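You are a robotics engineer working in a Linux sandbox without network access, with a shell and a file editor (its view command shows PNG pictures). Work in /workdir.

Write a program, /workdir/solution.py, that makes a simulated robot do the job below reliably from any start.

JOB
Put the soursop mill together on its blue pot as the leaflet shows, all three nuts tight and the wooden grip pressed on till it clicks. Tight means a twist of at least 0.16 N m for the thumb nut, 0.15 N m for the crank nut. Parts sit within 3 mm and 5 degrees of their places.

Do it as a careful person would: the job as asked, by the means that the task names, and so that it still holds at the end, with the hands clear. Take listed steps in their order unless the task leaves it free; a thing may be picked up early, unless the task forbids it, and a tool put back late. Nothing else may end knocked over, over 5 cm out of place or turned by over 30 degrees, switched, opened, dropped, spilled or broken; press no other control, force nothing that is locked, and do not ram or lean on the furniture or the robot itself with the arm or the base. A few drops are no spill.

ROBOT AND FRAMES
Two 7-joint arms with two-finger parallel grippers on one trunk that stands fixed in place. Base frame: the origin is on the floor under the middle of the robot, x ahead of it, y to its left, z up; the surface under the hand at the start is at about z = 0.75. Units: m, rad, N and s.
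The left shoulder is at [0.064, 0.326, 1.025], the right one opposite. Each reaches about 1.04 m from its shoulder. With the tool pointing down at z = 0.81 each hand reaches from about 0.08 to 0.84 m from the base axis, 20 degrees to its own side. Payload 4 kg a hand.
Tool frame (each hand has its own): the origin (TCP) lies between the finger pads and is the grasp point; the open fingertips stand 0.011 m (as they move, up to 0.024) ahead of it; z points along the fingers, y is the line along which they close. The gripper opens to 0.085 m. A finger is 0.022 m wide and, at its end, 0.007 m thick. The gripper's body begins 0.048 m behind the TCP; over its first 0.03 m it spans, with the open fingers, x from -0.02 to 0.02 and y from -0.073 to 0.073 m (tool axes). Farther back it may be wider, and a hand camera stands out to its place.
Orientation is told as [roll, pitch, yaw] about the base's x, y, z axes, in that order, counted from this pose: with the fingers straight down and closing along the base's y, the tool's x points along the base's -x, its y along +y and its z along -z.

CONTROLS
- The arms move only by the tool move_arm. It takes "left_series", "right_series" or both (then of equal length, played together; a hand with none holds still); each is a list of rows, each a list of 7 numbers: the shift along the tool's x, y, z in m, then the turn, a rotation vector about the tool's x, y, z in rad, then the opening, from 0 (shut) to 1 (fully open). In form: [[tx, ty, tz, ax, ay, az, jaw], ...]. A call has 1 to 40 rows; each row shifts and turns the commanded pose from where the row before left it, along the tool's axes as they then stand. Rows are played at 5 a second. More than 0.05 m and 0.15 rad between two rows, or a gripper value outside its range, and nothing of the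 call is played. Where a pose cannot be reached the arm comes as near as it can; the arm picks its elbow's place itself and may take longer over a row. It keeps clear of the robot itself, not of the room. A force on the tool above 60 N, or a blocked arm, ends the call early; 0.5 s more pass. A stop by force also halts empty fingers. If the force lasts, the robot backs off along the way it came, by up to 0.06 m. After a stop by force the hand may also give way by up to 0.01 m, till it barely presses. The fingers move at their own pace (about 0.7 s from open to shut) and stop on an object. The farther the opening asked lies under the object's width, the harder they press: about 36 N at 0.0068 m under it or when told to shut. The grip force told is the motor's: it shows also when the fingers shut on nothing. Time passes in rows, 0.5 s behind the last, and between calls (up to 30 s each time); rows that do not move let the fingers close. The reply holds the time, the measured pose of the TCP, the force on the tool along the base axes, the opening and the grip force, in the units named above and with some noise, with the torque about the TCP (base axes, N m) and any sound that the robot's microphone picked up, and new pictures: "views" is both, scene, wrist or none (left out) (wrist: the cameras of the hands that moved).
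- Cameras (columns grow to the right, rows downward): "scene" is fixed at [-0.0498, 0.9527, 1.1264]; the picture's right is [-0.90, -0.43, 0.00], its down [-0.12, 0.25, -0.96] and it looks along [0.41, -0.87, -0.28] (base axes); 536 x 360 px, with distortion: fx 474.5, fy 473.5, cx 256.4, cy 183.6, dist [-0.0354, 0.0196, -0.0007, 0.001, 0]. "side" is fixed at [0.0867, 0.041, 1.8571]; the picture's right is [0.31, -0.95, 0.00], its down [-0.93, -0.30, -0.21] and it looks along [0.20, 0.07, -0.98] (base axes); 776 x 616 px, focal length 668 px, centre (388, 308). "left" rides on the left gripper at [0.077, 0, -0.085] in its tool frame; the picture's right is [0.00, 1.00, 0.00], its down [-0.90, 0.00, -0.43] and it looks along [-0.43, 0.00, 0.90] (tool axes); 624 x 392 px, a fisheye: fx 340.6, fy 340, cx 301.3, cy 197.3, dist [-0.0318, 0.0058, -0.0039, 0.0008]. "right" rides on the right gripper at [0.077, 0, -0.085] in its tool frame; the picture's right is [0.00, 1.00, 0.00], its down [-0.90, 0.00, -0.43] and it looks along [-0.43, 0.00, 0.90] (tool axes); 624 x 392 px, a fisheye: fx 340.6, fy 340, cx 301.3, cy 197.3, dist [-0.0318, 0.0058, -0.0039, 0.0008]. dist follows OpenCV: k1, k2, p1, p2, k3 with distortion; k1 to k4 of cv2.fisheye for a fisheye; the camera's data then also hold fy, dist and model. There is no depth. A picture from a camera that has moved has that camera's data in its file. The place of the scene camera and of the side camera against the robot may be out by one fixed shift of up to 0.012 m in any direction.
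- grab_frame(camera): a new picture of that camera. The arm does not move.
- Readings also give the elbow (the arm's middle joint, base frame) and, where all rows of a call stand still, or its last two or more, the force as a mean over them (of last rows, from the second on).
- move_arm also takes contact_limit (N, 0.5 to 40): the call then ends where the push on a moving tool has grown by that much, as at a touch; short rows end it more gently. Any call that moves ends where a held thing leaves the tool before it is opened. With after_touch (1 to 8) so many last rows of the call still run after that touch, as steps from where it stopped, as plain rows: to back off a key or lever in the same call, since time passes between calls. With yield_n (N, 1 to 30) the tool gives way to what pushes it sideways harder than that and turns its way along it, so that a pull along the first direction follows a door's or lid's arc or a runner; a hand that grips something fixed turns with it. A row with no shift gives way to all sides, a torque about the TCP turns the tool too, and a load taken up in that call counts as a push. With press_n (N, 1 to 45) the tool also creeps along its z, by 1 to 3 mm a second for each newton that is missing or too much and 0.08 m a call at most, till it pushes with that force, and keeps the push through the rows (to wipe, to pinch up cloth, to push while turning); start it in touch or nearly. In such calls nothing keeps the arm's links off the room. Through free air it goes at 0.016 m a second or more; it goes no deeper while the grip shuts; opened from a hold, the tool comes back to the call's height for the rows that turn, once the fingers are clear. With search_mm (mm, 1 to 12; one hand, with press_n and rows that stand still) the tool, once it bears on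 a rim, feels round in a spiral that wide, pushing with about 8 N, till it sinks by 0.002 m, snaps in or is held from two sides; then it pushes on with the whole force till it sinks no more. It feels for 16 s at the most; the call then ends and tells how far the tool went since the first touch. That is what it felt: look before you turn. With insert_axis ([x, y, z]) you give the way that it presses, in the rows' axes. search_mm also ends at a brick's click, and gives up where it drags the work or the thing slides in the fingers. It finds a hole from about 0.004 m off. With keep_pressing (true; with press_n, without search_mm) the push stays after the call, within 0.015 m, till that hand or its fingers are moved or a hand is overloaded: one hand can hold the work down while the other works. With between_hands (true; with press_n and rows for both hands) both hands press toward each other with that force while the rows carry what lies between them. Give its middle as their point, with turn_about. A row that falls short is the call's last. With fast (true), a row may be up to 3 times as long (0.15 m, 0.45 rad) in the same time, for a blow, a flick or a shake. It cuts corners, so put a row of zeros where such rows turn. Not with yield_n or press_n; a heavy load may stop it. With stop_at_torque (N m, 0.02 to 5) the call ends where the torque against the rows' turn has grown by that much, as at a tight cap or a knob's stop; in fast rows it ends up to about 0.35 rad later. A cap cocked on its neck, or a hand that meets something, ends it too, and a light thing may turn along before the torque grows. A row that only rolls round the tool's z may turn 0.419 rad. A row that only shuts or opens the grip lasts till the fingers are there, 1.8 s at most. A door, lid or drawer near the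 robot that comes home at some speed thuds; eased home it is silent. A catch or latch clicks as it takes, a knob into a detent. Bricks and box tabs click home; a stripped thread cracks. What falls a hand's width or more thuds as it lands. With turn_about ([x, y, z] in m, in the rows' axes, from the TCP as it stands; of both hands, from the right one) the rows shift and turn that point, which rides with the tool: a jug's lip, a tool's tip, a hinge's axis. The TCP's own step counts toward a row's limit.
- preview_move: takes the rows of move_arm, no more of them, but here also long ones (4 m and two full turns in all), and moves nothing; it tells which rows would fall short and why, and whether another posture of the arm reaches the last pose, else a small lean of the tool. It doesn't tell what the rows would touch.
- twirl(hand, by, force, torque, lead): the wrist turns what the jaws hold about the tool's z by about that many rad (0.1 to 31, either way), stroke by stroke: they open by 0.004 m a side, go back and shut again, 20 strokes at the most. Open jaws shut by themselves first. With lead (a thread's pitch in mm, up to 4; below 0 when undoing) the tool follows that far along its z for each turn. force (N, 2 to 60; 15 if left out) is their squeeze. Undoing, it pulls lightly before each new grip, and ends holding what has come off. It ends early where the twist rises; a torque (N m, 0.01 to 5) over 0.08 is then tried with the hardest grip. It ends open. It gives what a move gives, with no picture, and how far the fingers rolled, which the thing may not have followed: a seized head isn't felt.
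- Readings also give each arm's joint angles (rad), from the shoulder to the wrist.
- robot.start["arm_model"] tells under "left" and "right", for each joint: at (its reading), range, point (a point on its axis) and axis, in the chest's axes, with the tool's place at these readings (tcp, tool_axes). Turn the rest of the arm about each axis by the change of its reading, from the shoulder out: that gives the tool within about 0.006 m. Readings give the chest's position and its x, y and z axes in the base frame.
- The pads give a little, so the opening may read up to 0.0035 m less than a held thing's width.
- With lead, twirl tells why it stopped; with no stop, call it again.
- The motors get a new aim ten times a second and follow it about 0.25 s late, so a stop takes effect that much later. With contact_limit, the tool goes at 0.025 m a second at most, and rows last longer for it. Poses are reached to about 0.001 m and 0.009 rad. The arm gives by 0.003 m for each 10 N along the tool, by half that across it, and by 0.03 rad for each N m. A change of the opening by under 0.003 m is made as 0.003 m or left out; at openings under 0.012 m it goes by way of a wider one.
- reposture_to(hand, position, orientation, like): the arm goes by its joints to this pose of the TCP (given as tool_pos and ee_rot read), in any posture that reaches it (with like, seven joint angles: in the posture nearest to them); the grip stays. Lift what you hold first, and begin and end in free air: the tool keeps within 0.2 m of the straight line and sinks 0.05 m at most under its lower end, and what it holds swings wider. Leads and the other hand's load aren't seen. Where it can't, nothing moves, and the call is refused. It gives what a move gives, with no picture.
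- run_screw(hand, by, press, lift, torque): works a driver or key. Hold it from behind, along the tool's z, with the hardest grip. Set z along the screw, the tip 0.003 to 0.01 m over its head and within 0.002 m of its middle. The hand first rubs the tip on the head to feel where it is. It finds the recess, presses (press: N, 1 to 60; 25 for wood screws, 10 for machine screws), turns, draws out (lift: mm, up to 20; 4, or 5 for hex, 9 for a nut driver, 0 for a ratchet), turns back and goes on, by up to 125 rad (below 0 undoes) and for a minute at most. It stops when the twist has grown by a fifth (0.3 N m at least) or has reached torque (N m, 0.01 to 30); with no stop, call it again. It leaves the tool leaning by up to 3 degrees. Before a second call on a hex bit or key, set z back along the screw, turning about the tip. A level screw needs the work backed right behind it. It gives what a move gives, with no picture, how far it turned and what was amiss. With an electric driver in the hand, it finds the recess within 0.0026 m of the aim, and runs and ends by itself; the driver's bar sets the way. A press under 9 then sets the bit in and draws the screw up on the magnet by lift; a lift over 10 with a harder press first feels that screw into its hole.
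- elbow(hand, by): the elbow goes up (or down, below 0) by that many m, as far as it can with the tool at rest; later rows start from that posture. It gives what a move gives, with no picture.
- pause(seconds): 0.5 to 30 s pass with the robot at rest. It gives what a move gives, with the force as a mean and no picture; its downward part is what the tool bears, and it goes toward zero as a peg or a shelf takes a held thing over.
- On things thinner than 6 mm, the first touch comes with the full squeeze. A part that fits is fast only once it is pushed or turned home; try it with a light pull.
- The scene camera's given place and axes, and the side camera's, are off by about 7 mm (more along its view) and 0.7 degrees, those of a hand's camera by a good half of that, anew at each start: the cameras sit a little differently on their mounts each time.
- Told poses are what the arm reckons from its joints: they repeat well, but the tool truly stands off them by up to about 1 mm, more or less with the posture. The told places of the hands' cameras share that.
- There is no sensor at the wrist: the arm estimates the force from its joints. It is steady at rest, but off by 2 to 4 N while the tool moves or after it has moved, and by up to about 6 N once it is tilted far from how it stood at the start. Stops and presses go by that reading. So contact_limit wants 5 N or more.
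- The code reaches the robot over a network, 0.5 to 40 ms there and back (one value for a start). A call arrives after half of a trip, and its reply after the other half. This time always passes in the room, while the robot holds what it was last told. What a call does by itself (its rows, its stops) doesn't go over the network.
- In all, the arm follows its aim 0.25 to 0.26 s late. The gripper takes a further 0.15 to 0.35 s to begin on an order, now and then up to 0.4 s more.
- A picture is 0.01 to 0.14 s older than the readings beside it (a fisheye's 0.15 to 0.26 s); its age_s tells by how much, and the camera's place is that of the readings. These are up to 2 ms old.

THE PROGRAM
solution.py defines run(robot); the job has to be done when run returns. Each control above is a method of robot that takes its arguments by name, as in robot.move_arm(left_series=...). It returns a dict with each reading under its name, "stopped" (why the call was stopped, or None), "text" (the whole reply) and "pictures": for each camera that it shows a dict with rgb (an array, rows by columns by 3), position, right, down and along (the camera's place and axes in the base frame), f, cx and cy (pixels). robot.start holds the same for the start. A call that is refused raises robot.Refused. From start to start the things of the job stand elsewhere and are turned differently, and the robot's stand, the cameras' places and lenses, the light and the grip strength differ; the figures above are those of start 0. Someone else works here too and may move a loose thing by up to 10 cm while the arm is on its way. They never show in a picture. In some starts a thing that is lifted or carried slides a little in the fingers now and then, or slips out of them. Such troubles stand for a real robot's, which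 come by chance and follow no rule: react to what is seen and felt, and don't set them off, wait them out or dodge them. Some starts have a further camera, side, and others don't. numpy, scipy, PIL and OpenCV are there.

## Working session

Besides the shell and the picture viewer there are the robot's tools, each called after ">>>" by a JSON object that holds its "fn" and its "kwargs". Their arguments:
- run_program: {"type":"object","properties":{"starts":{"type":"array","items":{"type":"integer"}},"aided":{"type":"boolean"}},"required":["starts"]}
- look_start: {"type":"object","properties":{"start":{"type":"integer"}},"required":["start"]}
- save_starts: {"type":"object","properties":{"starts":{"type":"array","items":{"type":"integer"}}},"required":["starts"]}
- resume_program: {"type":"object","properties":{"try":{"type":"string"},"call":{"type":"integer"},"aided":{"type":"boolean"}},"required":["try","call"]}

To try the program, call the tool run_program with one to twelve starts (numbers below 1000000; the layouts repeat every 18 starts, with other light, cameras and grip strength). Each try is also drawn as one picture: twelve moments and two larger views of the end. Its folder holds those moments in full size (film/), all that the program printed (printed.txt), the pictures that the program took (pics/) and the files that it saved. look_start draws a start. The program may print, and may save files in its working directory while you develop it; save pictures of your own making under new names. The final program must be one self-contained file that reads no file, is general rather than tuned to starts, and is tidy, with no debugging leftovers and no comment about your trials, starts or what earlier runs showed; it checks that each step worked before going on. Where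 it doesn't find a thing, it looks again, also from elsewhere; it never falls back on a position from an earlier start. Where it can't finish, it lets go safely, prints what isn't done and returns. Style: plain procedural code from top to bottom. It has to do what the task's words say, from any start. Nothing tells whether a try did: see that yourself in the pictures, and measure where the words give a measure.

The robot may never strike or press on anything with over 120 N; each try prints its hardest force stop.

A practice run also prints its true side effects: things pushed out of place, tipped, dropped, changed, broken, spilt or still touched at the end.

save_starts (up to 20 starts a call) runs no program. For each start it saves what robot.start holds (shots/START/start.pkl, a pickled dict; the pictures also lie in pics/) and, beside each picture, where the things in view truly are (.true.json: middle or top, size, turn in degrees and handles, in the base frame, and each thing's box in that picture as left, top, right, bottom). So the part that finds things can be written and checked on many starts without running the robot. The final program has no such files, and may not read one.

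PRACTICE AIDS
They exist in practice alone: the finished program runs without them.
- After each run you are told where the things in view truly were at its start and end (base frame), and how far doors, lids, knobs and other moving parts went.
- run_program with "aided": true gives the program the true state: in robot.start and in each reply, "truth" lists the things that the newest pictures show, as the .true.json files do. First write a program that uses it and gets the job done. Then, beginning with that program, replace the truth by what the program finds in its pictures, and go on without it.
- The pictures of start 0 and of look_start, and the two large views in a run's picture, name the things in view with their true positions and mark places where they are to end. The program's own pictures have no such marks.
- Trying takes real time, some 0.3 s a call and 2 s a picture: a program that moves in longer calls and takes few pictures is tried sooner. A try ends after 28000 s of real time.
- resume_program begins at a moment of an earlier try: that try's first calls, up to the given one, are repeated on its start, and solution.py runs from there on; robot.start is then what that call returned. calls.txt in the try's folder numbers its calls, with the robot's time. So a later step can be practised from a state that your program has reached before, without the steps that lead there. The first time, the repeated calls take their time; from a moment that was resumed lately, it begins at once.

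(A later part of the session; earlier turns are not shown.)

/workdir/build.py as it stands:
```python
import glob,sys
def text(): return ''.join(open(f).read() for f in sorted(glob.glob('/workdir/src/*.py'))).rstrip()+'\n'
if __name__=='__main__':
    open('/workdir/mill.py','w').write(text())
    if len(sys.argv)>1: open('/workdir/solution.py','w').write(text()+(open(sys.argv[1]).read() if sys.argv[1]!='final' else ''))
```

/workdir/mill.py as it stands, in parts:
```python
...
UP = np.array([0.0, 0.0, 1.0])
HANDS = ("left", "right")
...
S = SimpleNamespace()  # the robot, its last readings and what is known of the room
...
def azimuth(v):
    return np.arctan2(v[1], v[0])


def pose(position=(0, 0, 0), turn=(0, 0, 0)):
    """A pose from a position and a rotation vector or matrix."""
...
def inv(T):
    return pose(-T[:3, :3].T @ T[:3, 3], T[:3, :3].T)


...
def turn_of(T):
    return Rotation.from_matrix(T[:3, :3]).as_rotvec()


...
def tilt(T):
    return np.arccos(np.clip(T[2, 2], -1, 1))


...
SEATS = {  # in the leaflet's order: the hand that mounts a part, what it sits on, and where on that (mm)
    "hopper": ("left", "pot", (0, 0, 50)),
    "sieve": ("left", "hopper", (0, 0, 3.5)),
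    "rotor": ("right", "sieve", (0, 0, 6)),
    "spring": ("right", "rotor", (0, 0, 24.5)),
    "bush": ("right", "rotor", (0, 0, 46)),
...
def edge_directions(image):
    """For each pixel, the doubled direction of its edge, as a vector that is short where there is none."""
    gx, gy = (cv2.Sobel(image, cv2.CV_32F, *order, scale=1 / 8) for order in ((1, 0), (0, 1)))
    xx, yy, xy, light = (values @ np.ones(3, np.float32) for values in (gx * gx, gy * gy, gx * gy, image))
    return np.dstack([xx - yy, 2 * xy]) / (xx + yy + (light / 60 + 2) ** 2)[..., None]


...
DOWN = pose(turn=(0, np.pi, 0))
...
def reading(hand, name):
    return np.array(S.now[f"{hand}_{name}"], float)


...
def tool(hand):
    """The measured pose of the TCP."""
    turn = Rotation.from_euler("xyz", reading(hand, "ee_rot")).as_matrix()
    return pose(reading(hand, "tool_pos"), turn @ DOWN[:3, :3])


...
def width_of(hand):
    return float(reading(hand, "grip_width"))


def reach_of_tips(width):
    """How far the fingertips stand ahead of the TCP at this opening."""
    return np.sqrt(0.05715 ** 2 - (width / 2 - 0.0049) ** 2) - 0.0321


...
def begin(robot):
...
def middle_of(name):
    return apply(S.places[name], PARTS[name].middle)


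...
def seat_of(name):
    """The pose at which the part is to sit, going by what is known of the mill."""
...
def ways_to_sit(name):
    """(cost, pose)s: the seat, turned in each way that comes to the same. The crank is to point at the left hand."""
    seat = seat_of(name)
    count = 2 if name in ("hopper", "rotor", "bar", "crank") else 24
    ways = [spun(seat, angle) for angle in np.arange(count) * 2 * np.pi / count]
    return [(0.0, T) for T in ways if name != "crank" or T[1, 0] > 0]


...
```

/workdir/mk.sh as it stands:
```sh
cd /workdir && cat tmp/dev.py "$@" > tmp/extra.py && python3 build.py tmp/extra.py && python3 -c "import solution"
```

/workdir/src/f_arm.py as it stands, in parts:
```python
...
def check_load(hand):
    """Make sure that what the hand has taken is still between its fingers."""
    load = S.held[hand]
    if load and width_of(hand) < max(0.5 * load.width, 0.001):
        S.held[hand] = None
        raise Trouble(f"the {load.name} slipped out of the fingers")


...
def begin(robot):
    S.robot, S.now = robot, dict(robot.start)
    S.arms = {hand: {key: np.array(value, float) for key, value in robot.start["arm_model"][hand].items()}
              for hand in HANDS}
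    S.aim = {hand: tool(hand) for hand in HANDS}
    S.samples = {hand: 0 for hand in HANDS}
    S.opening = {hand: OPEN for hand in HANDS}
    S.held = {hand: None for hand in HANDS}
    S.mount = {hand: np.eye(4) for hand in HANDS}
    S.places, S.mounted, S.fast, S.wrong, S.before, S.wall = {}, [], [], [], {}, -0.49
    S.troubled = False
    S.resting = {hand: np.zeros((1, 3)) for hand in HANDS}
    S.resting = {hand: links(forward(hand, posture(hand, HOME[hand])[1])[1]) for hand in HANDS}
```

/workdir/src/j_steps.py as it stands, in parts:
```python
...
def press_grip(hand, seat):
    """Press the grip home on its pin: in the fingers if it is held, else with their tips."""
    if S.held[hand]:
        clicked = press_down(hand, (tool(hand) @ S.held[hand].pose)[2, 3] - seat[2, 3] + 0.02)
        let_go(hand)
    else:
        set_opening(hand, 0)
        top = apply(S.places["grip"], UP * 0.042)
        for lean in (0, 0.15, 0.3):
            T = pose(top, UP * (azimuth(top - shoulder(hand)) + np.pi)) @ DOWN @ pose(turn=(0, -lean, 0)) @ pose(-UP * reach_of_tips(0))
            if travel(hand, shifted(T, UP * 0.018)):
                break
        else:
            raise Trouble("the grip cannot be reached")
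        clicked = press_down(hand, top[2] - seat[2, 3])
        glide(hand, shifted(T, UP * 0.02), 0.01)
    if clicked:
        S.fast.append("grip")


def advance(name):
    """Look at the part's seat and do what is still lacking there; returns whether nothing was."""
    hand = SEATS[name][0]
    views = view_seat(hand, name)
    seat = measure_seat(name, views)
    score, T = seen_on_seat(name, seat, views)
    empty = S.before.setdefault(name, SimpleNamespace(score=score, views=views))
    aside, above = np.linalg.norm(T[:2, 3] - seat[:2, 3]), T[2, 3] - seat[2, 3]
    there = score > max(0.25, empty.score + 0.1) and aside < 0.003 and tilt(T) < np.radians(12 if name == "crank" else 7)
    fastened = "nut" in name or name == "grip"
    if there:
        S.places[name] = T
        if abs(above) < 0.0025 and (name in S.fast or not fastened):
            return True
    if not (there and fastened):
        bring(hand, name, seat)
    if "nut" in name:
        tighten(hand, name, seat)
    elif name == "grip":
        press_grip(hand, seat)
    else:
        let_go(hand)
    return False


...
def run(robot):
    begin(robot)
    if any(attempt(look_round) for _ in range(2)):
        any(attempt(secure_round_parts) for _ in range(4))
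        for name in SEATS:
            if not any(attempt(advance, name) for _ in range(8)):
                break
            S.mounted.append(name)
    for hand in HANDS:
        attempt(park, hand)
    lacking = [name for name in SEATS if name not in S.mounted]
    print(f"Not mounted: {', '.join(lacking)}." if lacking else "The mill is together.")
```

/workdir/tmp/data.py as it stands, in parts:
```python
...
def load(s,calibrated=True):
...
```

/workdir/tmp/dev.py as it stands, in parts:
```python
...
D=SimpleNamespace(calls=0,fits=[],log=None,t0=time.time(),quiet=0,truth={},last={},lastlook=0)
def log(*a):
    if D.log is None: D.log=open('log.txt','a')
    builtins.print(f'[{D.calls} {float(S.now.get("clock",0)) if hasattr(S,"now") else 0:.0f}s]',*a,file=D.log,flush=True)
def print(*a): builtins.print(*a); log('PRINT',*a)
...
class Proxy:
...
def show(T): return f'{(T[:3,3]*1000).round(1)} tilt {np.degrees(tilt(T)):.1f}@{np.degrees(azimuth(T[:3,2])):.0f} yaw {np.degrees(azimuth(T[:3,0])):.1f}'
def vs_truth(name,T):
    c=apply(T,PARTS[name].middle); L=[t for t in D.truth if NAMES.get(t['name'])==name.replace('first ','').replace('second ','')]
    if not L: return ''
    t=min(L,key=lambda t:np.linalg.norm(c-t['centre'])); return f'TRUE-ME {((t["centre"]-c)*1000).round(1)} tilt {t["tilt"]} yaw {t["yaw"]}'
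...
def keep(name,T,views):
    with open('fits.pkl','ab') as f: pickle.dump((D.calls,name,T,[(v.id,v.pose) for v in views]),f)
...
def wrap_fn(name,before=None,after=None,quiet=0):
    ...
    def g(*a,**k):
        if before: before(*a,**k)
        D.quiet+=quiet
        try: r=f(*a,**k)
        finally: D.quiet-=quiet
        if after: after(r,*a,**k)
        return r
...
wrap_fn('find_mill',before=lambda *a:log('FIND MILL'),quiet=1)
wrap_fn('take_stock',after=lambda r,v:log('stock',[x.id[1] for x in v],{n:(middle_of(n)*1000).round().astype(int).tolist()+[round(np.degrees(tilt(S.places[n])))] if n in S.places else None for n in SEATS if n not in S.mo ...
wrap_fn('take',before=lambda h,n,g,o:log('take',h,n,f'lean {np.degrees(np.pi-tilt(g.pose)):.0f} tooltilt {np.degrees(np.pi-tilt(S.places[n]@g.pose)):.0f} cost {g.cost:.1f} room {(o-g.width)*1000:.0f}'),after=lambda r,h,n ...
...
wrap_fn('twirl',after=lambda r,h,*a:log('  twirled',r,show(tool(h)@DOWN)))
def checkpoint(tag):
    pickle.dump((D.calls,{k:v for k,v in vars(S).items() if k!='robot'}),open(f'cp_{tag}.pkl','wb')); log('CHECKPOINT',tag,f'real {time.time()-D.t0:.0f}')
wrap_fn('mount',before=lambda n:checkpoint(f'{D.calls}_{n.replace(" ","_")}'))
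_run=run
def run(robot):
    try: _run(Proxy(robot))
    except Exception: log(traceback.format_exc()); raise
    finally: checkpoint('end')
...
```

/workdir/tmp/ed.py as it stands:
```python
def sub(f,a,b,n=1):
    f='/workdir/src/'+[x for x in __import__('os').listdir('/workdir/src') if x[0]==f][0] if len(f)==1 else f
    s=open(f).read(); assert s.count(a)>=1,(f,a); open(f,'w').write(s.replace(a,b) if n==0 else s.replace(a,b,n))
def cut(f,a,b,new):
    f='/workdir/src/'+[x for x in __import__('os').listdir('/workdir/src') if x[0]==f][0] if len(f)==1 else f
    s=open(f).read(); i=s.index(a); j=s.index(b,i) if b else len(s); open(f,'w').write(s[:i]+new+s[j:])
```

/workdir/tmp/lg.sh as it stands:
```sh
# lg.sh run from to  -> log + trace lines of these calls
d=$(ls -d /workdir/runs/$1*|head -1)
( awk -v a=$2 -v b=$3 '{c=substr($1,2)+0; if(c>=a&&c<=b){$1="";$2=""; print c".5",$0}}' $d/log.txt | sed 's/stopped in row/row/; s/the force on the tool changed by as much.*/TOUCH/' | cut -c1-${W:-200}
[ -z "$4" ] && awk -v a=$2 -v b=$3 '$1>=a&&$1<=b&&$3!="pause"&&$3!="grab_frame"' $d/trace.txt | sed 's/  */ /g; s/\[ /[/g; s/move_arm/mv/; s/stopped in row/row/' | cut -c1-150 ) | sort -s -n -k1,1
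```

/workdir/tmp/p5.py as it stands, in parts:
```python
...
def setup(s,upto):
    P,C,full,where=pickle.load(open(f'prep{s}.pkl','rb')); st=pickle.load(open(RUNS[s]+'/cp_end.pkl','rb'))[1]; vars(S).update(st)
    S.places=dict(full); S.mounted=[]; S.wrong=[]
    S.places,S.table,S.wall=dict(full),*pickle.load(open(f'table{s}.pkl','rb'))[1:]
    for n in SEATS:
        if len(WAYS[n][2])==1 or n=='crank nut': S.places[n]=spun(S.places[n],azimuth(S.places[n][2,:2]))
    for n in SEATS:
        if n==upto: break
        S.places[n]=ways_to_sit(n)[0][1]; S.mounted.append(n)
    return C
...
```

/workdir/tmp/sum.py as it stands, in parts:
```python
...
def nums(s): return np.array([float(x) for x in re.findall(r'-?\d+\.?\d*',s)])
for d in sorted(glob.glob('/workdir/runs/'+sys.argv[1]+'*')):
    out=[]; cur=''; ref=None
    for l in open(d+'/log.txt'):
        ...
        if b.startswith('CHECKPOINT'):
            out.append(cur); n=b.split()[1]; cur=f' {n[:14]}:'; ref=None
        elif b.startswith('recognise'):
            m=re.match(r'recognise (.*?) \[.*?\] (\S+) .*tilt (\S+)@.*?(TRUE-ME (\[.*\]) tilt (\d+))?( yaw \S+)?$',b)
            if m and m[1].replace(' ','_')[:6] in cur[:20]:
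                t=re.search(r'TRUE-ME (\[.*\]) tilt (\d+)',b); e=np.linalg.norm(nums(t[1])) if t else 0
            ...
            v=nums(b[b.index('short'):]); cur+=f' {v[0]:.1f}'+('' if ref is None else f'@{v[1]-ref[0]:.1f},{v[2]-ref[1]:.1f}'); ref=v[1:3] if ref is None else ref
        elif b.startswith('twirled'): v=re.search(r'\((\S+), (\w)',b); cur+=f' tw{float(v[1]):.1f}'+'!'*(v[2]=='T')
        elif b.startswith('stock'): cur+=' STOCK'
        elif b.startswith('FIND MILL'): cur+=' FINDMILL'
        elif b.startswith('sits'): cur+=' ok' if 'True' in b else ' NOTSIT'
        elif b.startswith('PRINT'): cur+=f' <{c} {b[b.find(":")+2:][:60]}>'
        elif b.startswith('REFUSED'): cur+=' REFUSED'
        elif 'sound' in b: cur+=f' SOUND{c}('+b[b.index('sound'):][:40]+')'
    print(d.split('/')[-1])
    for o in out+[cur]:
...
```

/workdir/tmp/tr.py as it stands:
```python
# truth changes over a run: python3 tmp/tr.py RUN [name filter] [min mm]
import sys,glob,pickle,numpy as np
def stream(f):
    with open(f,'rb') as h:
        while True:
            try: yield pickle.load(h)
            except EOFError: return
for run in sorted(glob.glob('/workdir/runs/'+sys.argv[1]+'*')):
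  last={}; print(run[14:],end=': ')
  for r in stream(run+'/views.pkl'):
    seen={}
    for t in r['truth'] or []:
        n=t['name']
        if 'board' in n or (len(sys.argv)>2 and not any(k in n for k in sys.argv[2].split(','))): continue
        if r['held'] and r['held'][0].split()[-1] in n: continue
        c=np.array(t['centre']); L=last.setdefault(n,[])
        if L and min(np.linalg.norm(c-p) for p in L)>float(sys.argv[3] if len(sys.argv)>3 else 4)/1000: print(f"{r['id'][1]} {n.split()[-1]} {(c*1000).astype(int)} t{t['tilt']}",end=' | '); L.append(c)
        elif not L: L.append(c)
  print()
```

```bash
cd /workdir && cat > tmp/e1.py <<'EOF'
from ed import *
sub('j','@ DOWN @ pose(turn=(0, -lean, 0)) @ pose(-UP * reach_of_tips(0))','@ DOWN @ pose(turn=(0, lean, 0)) @ pose(-UP * reach_of_tips(0))')
f='/workdir/tmp/dev.py'
cut(f,"wrap_fn('take_stock'","def checkpoint",'''wrap_fn('take_stock',after=lambda r,v,*a:log('stock',[x.id[1] for x in v],{n:(middle_of(n)*1000).round().astype(int).tolist()+[round(np.degrees(tilt(S.places[n])))] if n in S.places else None for n in SEATS if n not in S.mounted}),quiet=1)
wrap_fn('take',before=lambda h,n,g,o:log('take',h,n,f'lean {np.degrees(np.pi-tilt(g.pose)):.0f} tooltilt {np.degrees(np.pi-tilt(S.places[n]@g.pose)):.0f} cost {g.cost:.1f} room {(o-g.width)*1000:.0f}'),after=lambda r,h,n,g,o:log('  taken',f'pinch {S.held[h].width*1000:.1f} now {width_of(h)*1000:.1f} off plan',(S.held[h].pose[:3,3]-inv(g.pose)[:3,3])*1000))
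wrap_fn('lower',after=lambda r,h,g,*a,**k:log('  lower',S.held[h].name,f'short {r*1000:.1f}',((tool(h)@S.held[h].pose)[:2,3]*1000).round(1),'F',reading(h,'wrist_force')))
wrap_fn('set_down',before=lambda h,p:log('set_down',h,S.held[h].name))
def _sos(r,n,seat,v):
    log('onseat',n,f'score {r[0]:.2f} off',((r[1][:3,3]-seat[:3,3])*1000).round(1),f'tilt {np.degrees(tilt(r[1])):.1f} yaw {np.degrees(azimuth(r[1][:3,0])):.1f} seat',show(seat),vs_truth(n,r[1])); keep(n,r[1],v)
wrap_fn('seen_on_seat',after=_sos,quiet=1)
def _sih(r,n,start,v):
    log('  inhand',n,v.id[1],f'score {r[1]:.2f} px {r[2]:.1f} d',((r[0][:3,3]-start[:3,3])*1000).round(1),np.degrees(turn_of(r[0]@inv(start))).round(1)); keep(n,v.tool@r[0],[v])
wrap_fn('seen_in_hand',after=_sih,quiet=1)
wrap_fn('fence_crank',before=lambda h:log('FENCE'))
wrap_fn('straddle',before=lambda h,n:log('STRADDLE'))
wrap_fn('press_down',after=lambda r,h,d:log('PRESSED',r,'F',reading(h,'wrist_force')))
''')
sub(f,"wrap_fn('mount',","wrap_fn('advance',")
sub('/workdir/tmp/tr.py',"r['held'][0].split()","r['held'].name.split()")
f='/workdir/tmp/sum.py'
cut(f,"        elif b.startswith('twirled')","        elif b.startswith('stock')","""        elif b.startswith('twirl '):
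            v=re.search(r'rolled: (\\S+)',b); cur+=f' tw{float(v[1]):.1f}'+'!'*('torque asked' in b)+'?'*('nothing' in b or 'too hard' in b) if v else ' tw?'
        elif b.startswith('inhand'):
            v=nums(b[b.index('score'):]); cur+=f' h{v[0]:.1f}/{v[1]:.0f}' if (v[0]<0.35 or (v[1]>3 and 'take' not in cur[-12:])) else ''
        elif b.startswith('onseat'):
            v=nums(b[b.index('score'):]); cur+=f' S{v[0]:.2f}'+(f'({np.hypot(v[1],v[2]):.1f},{v[3]:.1f},t{v[4]:.0f})' if v[0]>0.25 else '')
        elif b.startswith(('FENCE','STRADDLE','PRESSED')): cur+=' '+b[:13]
""")
cut(f,"        elif b.startswith('sits')","        elif b.startswith('PRINT')","")
cut(f,"        elif 'sound' in b","    print(d.split","""        if 'heard' in b: cur+=f' *{c}'+re.search(r'heard: (\\w+)',b)[1]
""")
sub(f,"out.append(cur); n=b.split()[1]; cur=f' {n[:14]}:'; ref=None","n=b.split()[1]; ref=None; k=n.partition('_')[2]\n            if k and k==part: cur+=f' |{c}'\n            else: out.append(cur); cur=f' {n[:14]}:'; part=k")
sub(f,"out=[]; cur=''; ref=None","out=[]; cur=''; ref=None; part=''")
sub(f,"if m and m[1].replace(' ','_')[:6] in cur[:20]:","if m and (m[1].replace(' ','_')==part or not part):")
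sub('/workdir/tmp/p5.py',"ways_to_sit(n)[0][1]","ways_to_sit(n,seat_of(n))[0][1]")
EOF
PYTHONPATH=tmp python3 tmp/e1.py && sh mk.sh && python3 -m pyflakes mill.py 2>&1 | head; python3 - <<'EOF'
import sys,pickle
sys.path.insert(0,'/workdir')
import mill
from mill import *
class R: start=pickle.load(open('/workdir/shots/3/start.pkl','rb'))
begin(R)
print({h:S.resting[h].round(2)[[0,7,13,14]].tolist() for h in HANDS})
EOF
```

```text
python3.13: No module named pyflakes
{'left': [[0.06, 0.33, 1.02], [0.08, 0.35, 1.44], [0.36, 0.5, 1.46], [0.36, 0.5, 1.29]], 'right': [[0.06, -0.34, 1.02], [0.05, -0.33, 1.45], [0.36, -0.36, 1.46], [0.36, -0.36, 1.29]]}
```

```bash
cd /workdir && cat > tmp/lint.py <<'EOF'
import sys,dis,builtins,types,re; sys.path.insert(0,'/workdir')
import mill
src=open('/workdir/mill.py').read(); used=set()
def walk(c):
    for i in dis.get_instructions(c):
        if i.opname in('LOAD_GLOBAL','LOAD_NAME'):
            used.add(i.argval)
            if not hasattr(mill,i.argval) and not hasattr(builtins,i.argval): print('undefined',i.argval,'in',c.co_name)
    for k in c.co_consts:
        if isinstance(k,types.CodeType): walk(k)
walk(compile(src,'mill','exec'))
print('unused',[n for n in vars(mill) if n not in used and not n.startswith('__') and n!='run'])
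print('S attrs',sorted(set(re.findall(r'\bS\.(\w+)',src))))
print('lines',src.count('\n'),'longest',max(map(len,src.split('\n'))))
EOF
python3 tmp/lint.py
```

```text
unused ['rays_of']
S attrs ['aim', 'arms', 'before', 'fast', 'held', 'mount', 'mounted', 'now', 'opening', 'places', 'resting', 'robot', 'samples', 'table', 'troubled', 'wall', 'wrong']
lines 1703 longest 135
```

```bash
cd /workdir && cat > tmp/e1.py <<'EOF'
from ed import *
sub('j','''    empty = S.before.setdefault(name, SimpleNamespace(score=score, views=views))
''','''    S.before = S.before or SimpleNamespace(score=score, views=views)
''')
sub('j','empty.score','S.before.score')
sub('j','''        for name in SEATS:
            if not any''','''        for name in SEATS:
            S.before = None
            if not any''')
sub('f','''    S.places, S.mounted, S.fast, S.wrong, S.before, S.wall = {}, [], [], [], {}, -0.49
    S.troubled = False''','''    S.places, S.mounted, S.fast, S.wrong, S.wall = {}, [], [], [], -0.49
    S.before, S.troubled = None, False''')
f='/workdir/tmp/dev.py'
cut(f,"def checkpoint","wrap_fn('advance'",'''def checkpoint(tag):
    import resource
    st={k:v for k,v in vars(S).items() if k!='robot'}
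    if S.before: st['before']=SimpleNamespace(score=S.before.score,views=[SimpleNamespace(**{k:x for k,x in vars(v).items() if k not in('smooth','edges')}) for v in S.before.views])
    st['now']={k:v for k,v in S.now.items() if k!='pictures'}
    pickle.dump((D.calls,st),open(f'cp_{tag}.pkl','wb')); log('CHECKPOINT',tag,f'real {time.time()-D.t0:.0f} cpu {time.process_time():.0f} rss {resource.getrusage(0).ru_maxrss//1024}')
''')
open(f,'a').write('''    for v in (S.before.views if S.before else ()): v.smooth=cv2.GaussianBlur(v.rgb.astype(np.float32),(0,0),0.6); v.edges=edge_directions(v.smooth)
''')
EOF
tail -c 200 tmp/dev.py | od -c | tail -3; PYTHONPATH=tmp python3 tmp/e1.py && sh mk.sh && tail -5 tmp/dev.py; grep -h -B3 -A3 "left the tool" runs/016_start{22,31}/trace.txt | cut -c1-140; grep -h "left the tool" runs/016_start*/log.txt | cut -c1-200
```

```text
0000260   _   '   ,   '   r   i   g   h   t   _   '   ,   '   c   l   o
0000300   c   k   '   )   )   }   )  \n
0000310
    finally: checkpoint('end')
def restore(robot,path):
    D.calls,st=pickle.load(open('/workdir/runs/'+path,'rb')); vars(S).update(st); S.robot=robot; S.samples={h:0 for h in HANDS}; D.t0=time.time()
    S.now.update({k:v for k,v in robot.start.items() if k.startswith(('left_','right_','clock'))})
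    for v in (S.before.views if S.before else ()): v.smooth=cv2.GaussianBlur(v.rgb.astype(np.float32),(0,0),0.6); v.edges=edge_directions(v.smooth)
[288 505s] move_arm {} | stopped in row 7 (right hand): the held thing left the tool; the commanded pose is now the measured one | 
[288 507s] PRINT bush: the right hand met something: stopped in row 7 (right hand): the held thing left the tool; the commanded pose is now the measured one
[539 1134s] move_arm {} | stopped in row 3 (left hand): the held thing left the tool; the commanded pose is now the measured one | 
[385 700s] move_arm {} | stopped in row 3 (right hand): the held thing left the tool; the commanded pose is now the measured one | 
[385 701s] PRINT bar: the right hand met something: stopped in row 3 (right hand): the held thing left the tool; the commanded pose is now the measured one
[452 802s] move_arm {} | stopped in row 6 (right hand): the held thing left the tool; the commanded pose is now the measured one | 
[452 804s] PRINT bar: the right hand met something: stopped in row 6 (right hand): the held thing left the tool; the commanded pose is now the measured one
```

```bash
cd /workdir && W=120 sh tmp/lg.sh 016_start22 276 289 | tail -14; W=120 sh tmp/lg.sh 016_start22 530 540 | tail -8;  W=120 sh tmp/lg.sh 016_start31 376 386 | tail -9; W=120 sh tmp/lg.sh 016_start31 445 453 | tail -8
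```

```text
276 490.7 mv right 3 [308.1 -390.6 809. ] [0. 0.23 94.08] F[-0.6 -0.4 0.5] T[-0.04 -0.11 -0.02] w42.8 
277 494.8 reposture_to right 0 [306.2 -419.5 819.1] [-7.28 -13.24 111.73] F[1.1 0.6 0.5] T[-0.11 0.3 -0.08] w42.8 
279.5   fit bush [279] [ 307.9 -401.5 755.6] tilt 29.1@-83 yaw 97.1 d [-0.1 0.5 -0. ] m [0.57] TRUE-ME [ 0.9 -0.3 0.5] t
280 496.9 mv right 2 [306.2 -416.3 801.6] [-7.68 -13.29 112.3 ] F[0.2 0.5 2.5] T[-0.03 0.09 0.08] w42.8 
282 499.6 mv right 6 [307.5 -409.9 780.1] [-7.73 -13.29 111.78] F[1. -0.5 0.7] T[0.03 0.26 0.22] w42.8 8 
283 501.3 mv right 3 [307.6 -410.2 780.3] [-7.22 -12.89 111.61] F[-0.6 -0.7 1.7] T[-0.18 0.04 0.02] w23.0 
284 502.4 mv right 3 [307.4 -409.4 790.3] [-7.22 -12.89 111.61] F[-0.8 1.1 -0.4] T[-0.01 -0.09 -0.19] w23.0 
285 503.8 mv right 4 [308.1 -409.5 830.8] [-7.22 -12.89 111.61] F[-0.5 1.4 -0.1] T[-0.15 0.06 -0.23] w23.0 
287.5   fit bush [287] [-1.8 0.4 26.4] tilt 164.6@-1 yaw -164.6 d [-0. 0.4 0.5] m [0.56]
287.5   taken pinch 23.0 now 23.0 off plan [-0.63 0. -0.07]
287.5   set_down right bush
288 507.0 mv right 10 [427.2 -291.9 834.4] [-5.1 8.59 154.41] F[0. -0.7 1.9] T[-0.09 0.14 -0.03] w0.0 row 7 (right hand): the held 
288.5   move_arm {} | row 7 (right hand): the held thing left the tool; the commanded pose is now the measured one |
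288.5   PRINT bush: the right hand met something: row 7 (right hand): the held thing left the tool; the commanded pose i
532 1127.7 reposture_to left 0 [416.4 508. 819.1] [0.11 0. -174.58] F[-0.3 -0.4 0.6] T[0.11 0.18 -0.05] w44.6 
534.5   fit second thumb nut [534] [416.2 507.6 749.6] tilt 0.0@-27 yaw -114.7 d [ 0.1 -0.4 -0. ] m [0.48] TRUE-ME [-0.2
535 1129.7 mv left 2 [415.4 507.9 801.7] [0.17 0. -174.69] F[0.2 0.3 1.2] T[0.07 0.08 0.09] w44.6 
537 1132.4 mv left 6 [416.3 508.7 779. ] [-0.4 -0.06 -174.69] F[-0.3 0.5 -0.3] T[-0.12 -0.07 0.14] w44.6 8 
538 1134.1 mv left 3 [415.8 508.5 778.3] [-0.29 -0.11 -174.69] F[-0.6 0.4 -0.2] T[-0.11 -0.12 0.14] w25.9 
539 1135.7 mv left 3 [416.2 507.5 789.5] [-0.4 -0.11 -174.75] F[-0.4 0.7 0.4] T[0.14 0.04 0.2 ] w0.0 row 3 (left hand): the held t
539.5   move_arm {} | row 3 (left hand): the held thing left the tool; the commanded pose is now the measured one |
540 1136.9 mv left 3 [416.2 508.4 829.5] [0.11 0.11 -174.69] F[-1.5 0.6 -0.3] T[-0.03 -0.18 -0.01] w0.0 
377 692.4 reposture_to right 0 [320.1 -190.5 833.2] [0.11 -0.17 93.51] F[-1.6 0.6 0.2] T[-0.1 -0.08 -0.01] w43.6 
379.5   fit bar [379] [ 319.9 -190.6 767.8] tilt 0.0@-80 yaw 93.2 d [-0. 0. -0.] m [0.67] TRUE-ME [ 1.1 -0.4 0.2] tilt 0
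380 694.5 mv right 2 [319.4 -191. 814.5] [-0.23 0.29 92.99] F[-2.4 0.4 0.9] T[-0.18 -0.23 0.18] w43.6 
382 697.3 mv right 6 [319.5 -191.3 792.6] [0.11 -0.23 92.99] F[-1.3 1. 1.4] T[-0.12 0.09 0.12] w43.6 8 
383 699.0 mv right 3 [319.5 -191.3 792.8] [0. -0.23 92.99] F[-1.5 1. 1.3] T[-0.08 -0.01 0.16] w24.0 
384 700.2 mv right 3 [320.1 -190.6 802.9] [0. -0.23 92.99] F[-1.6 0.4 -1.3] T[-0.12 -0.09 -0.21] w24.0 
385 701.1 mv right 4 [319.8 -191.1 836.9] [0. -0.23 92.99] F[-1.6 0.3 -0.5] T[-0.01 -0.15 -0.09] w0.0 row 3 (right hand): the held 
385.5   move_arm {} | row 3 (right hand): the held thing left the tool; the commanded pose is now the measured one |
385.5   PRINT bar: the right hand met something: row 3 (right hand): the held thing left the tool; the commanded pose is
446 790.4 reposture_to right 0 [420. 169.9 960.8] [-0.11 -0.23 155.67] F[-1. -0.5 -1.1] T[-0.14 -0.06 -0.22] w24.0 
449 801.0 reposture_to right 0 [425.7 167.5 961.1] [0.11 -0.23 -32.31] F[-0.7 -0.4 -0.6] T[-0.08 0.03 -0.04] w24.0 
452 803.8 mv right 13 [416.4 152.6 961. ] [0.11 0. -70.07] F[-0.9 -0.5 1.4] T[0.14 -0.03 0.06] w0.0 row 6 (right hand): the held 
452.5   move_arm {} | row 6 (right hand): the held thing left the tool; the commanded pose is now the measured one |
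452.5   PRINT bar: the right hand met something: row 6 (right hand): the held thing left the tool; the commanded pose is
```

```bash
cd /workdir && cat > tmp/e1.py <<'EOF'
from ed import *
sub('f','''    if load and width_of(hand) < max(0.5 * load.width, 0.001):''','''    if load and (width_of(hand) < max(0.5 * load.width, 0.001) or "left the tool" in (S.now["stopped"] or "")):''')
EOF
PYTHONPATH=tmp python3 tmp/e1.py && sh mk.sh
```

```text
(no output)
```

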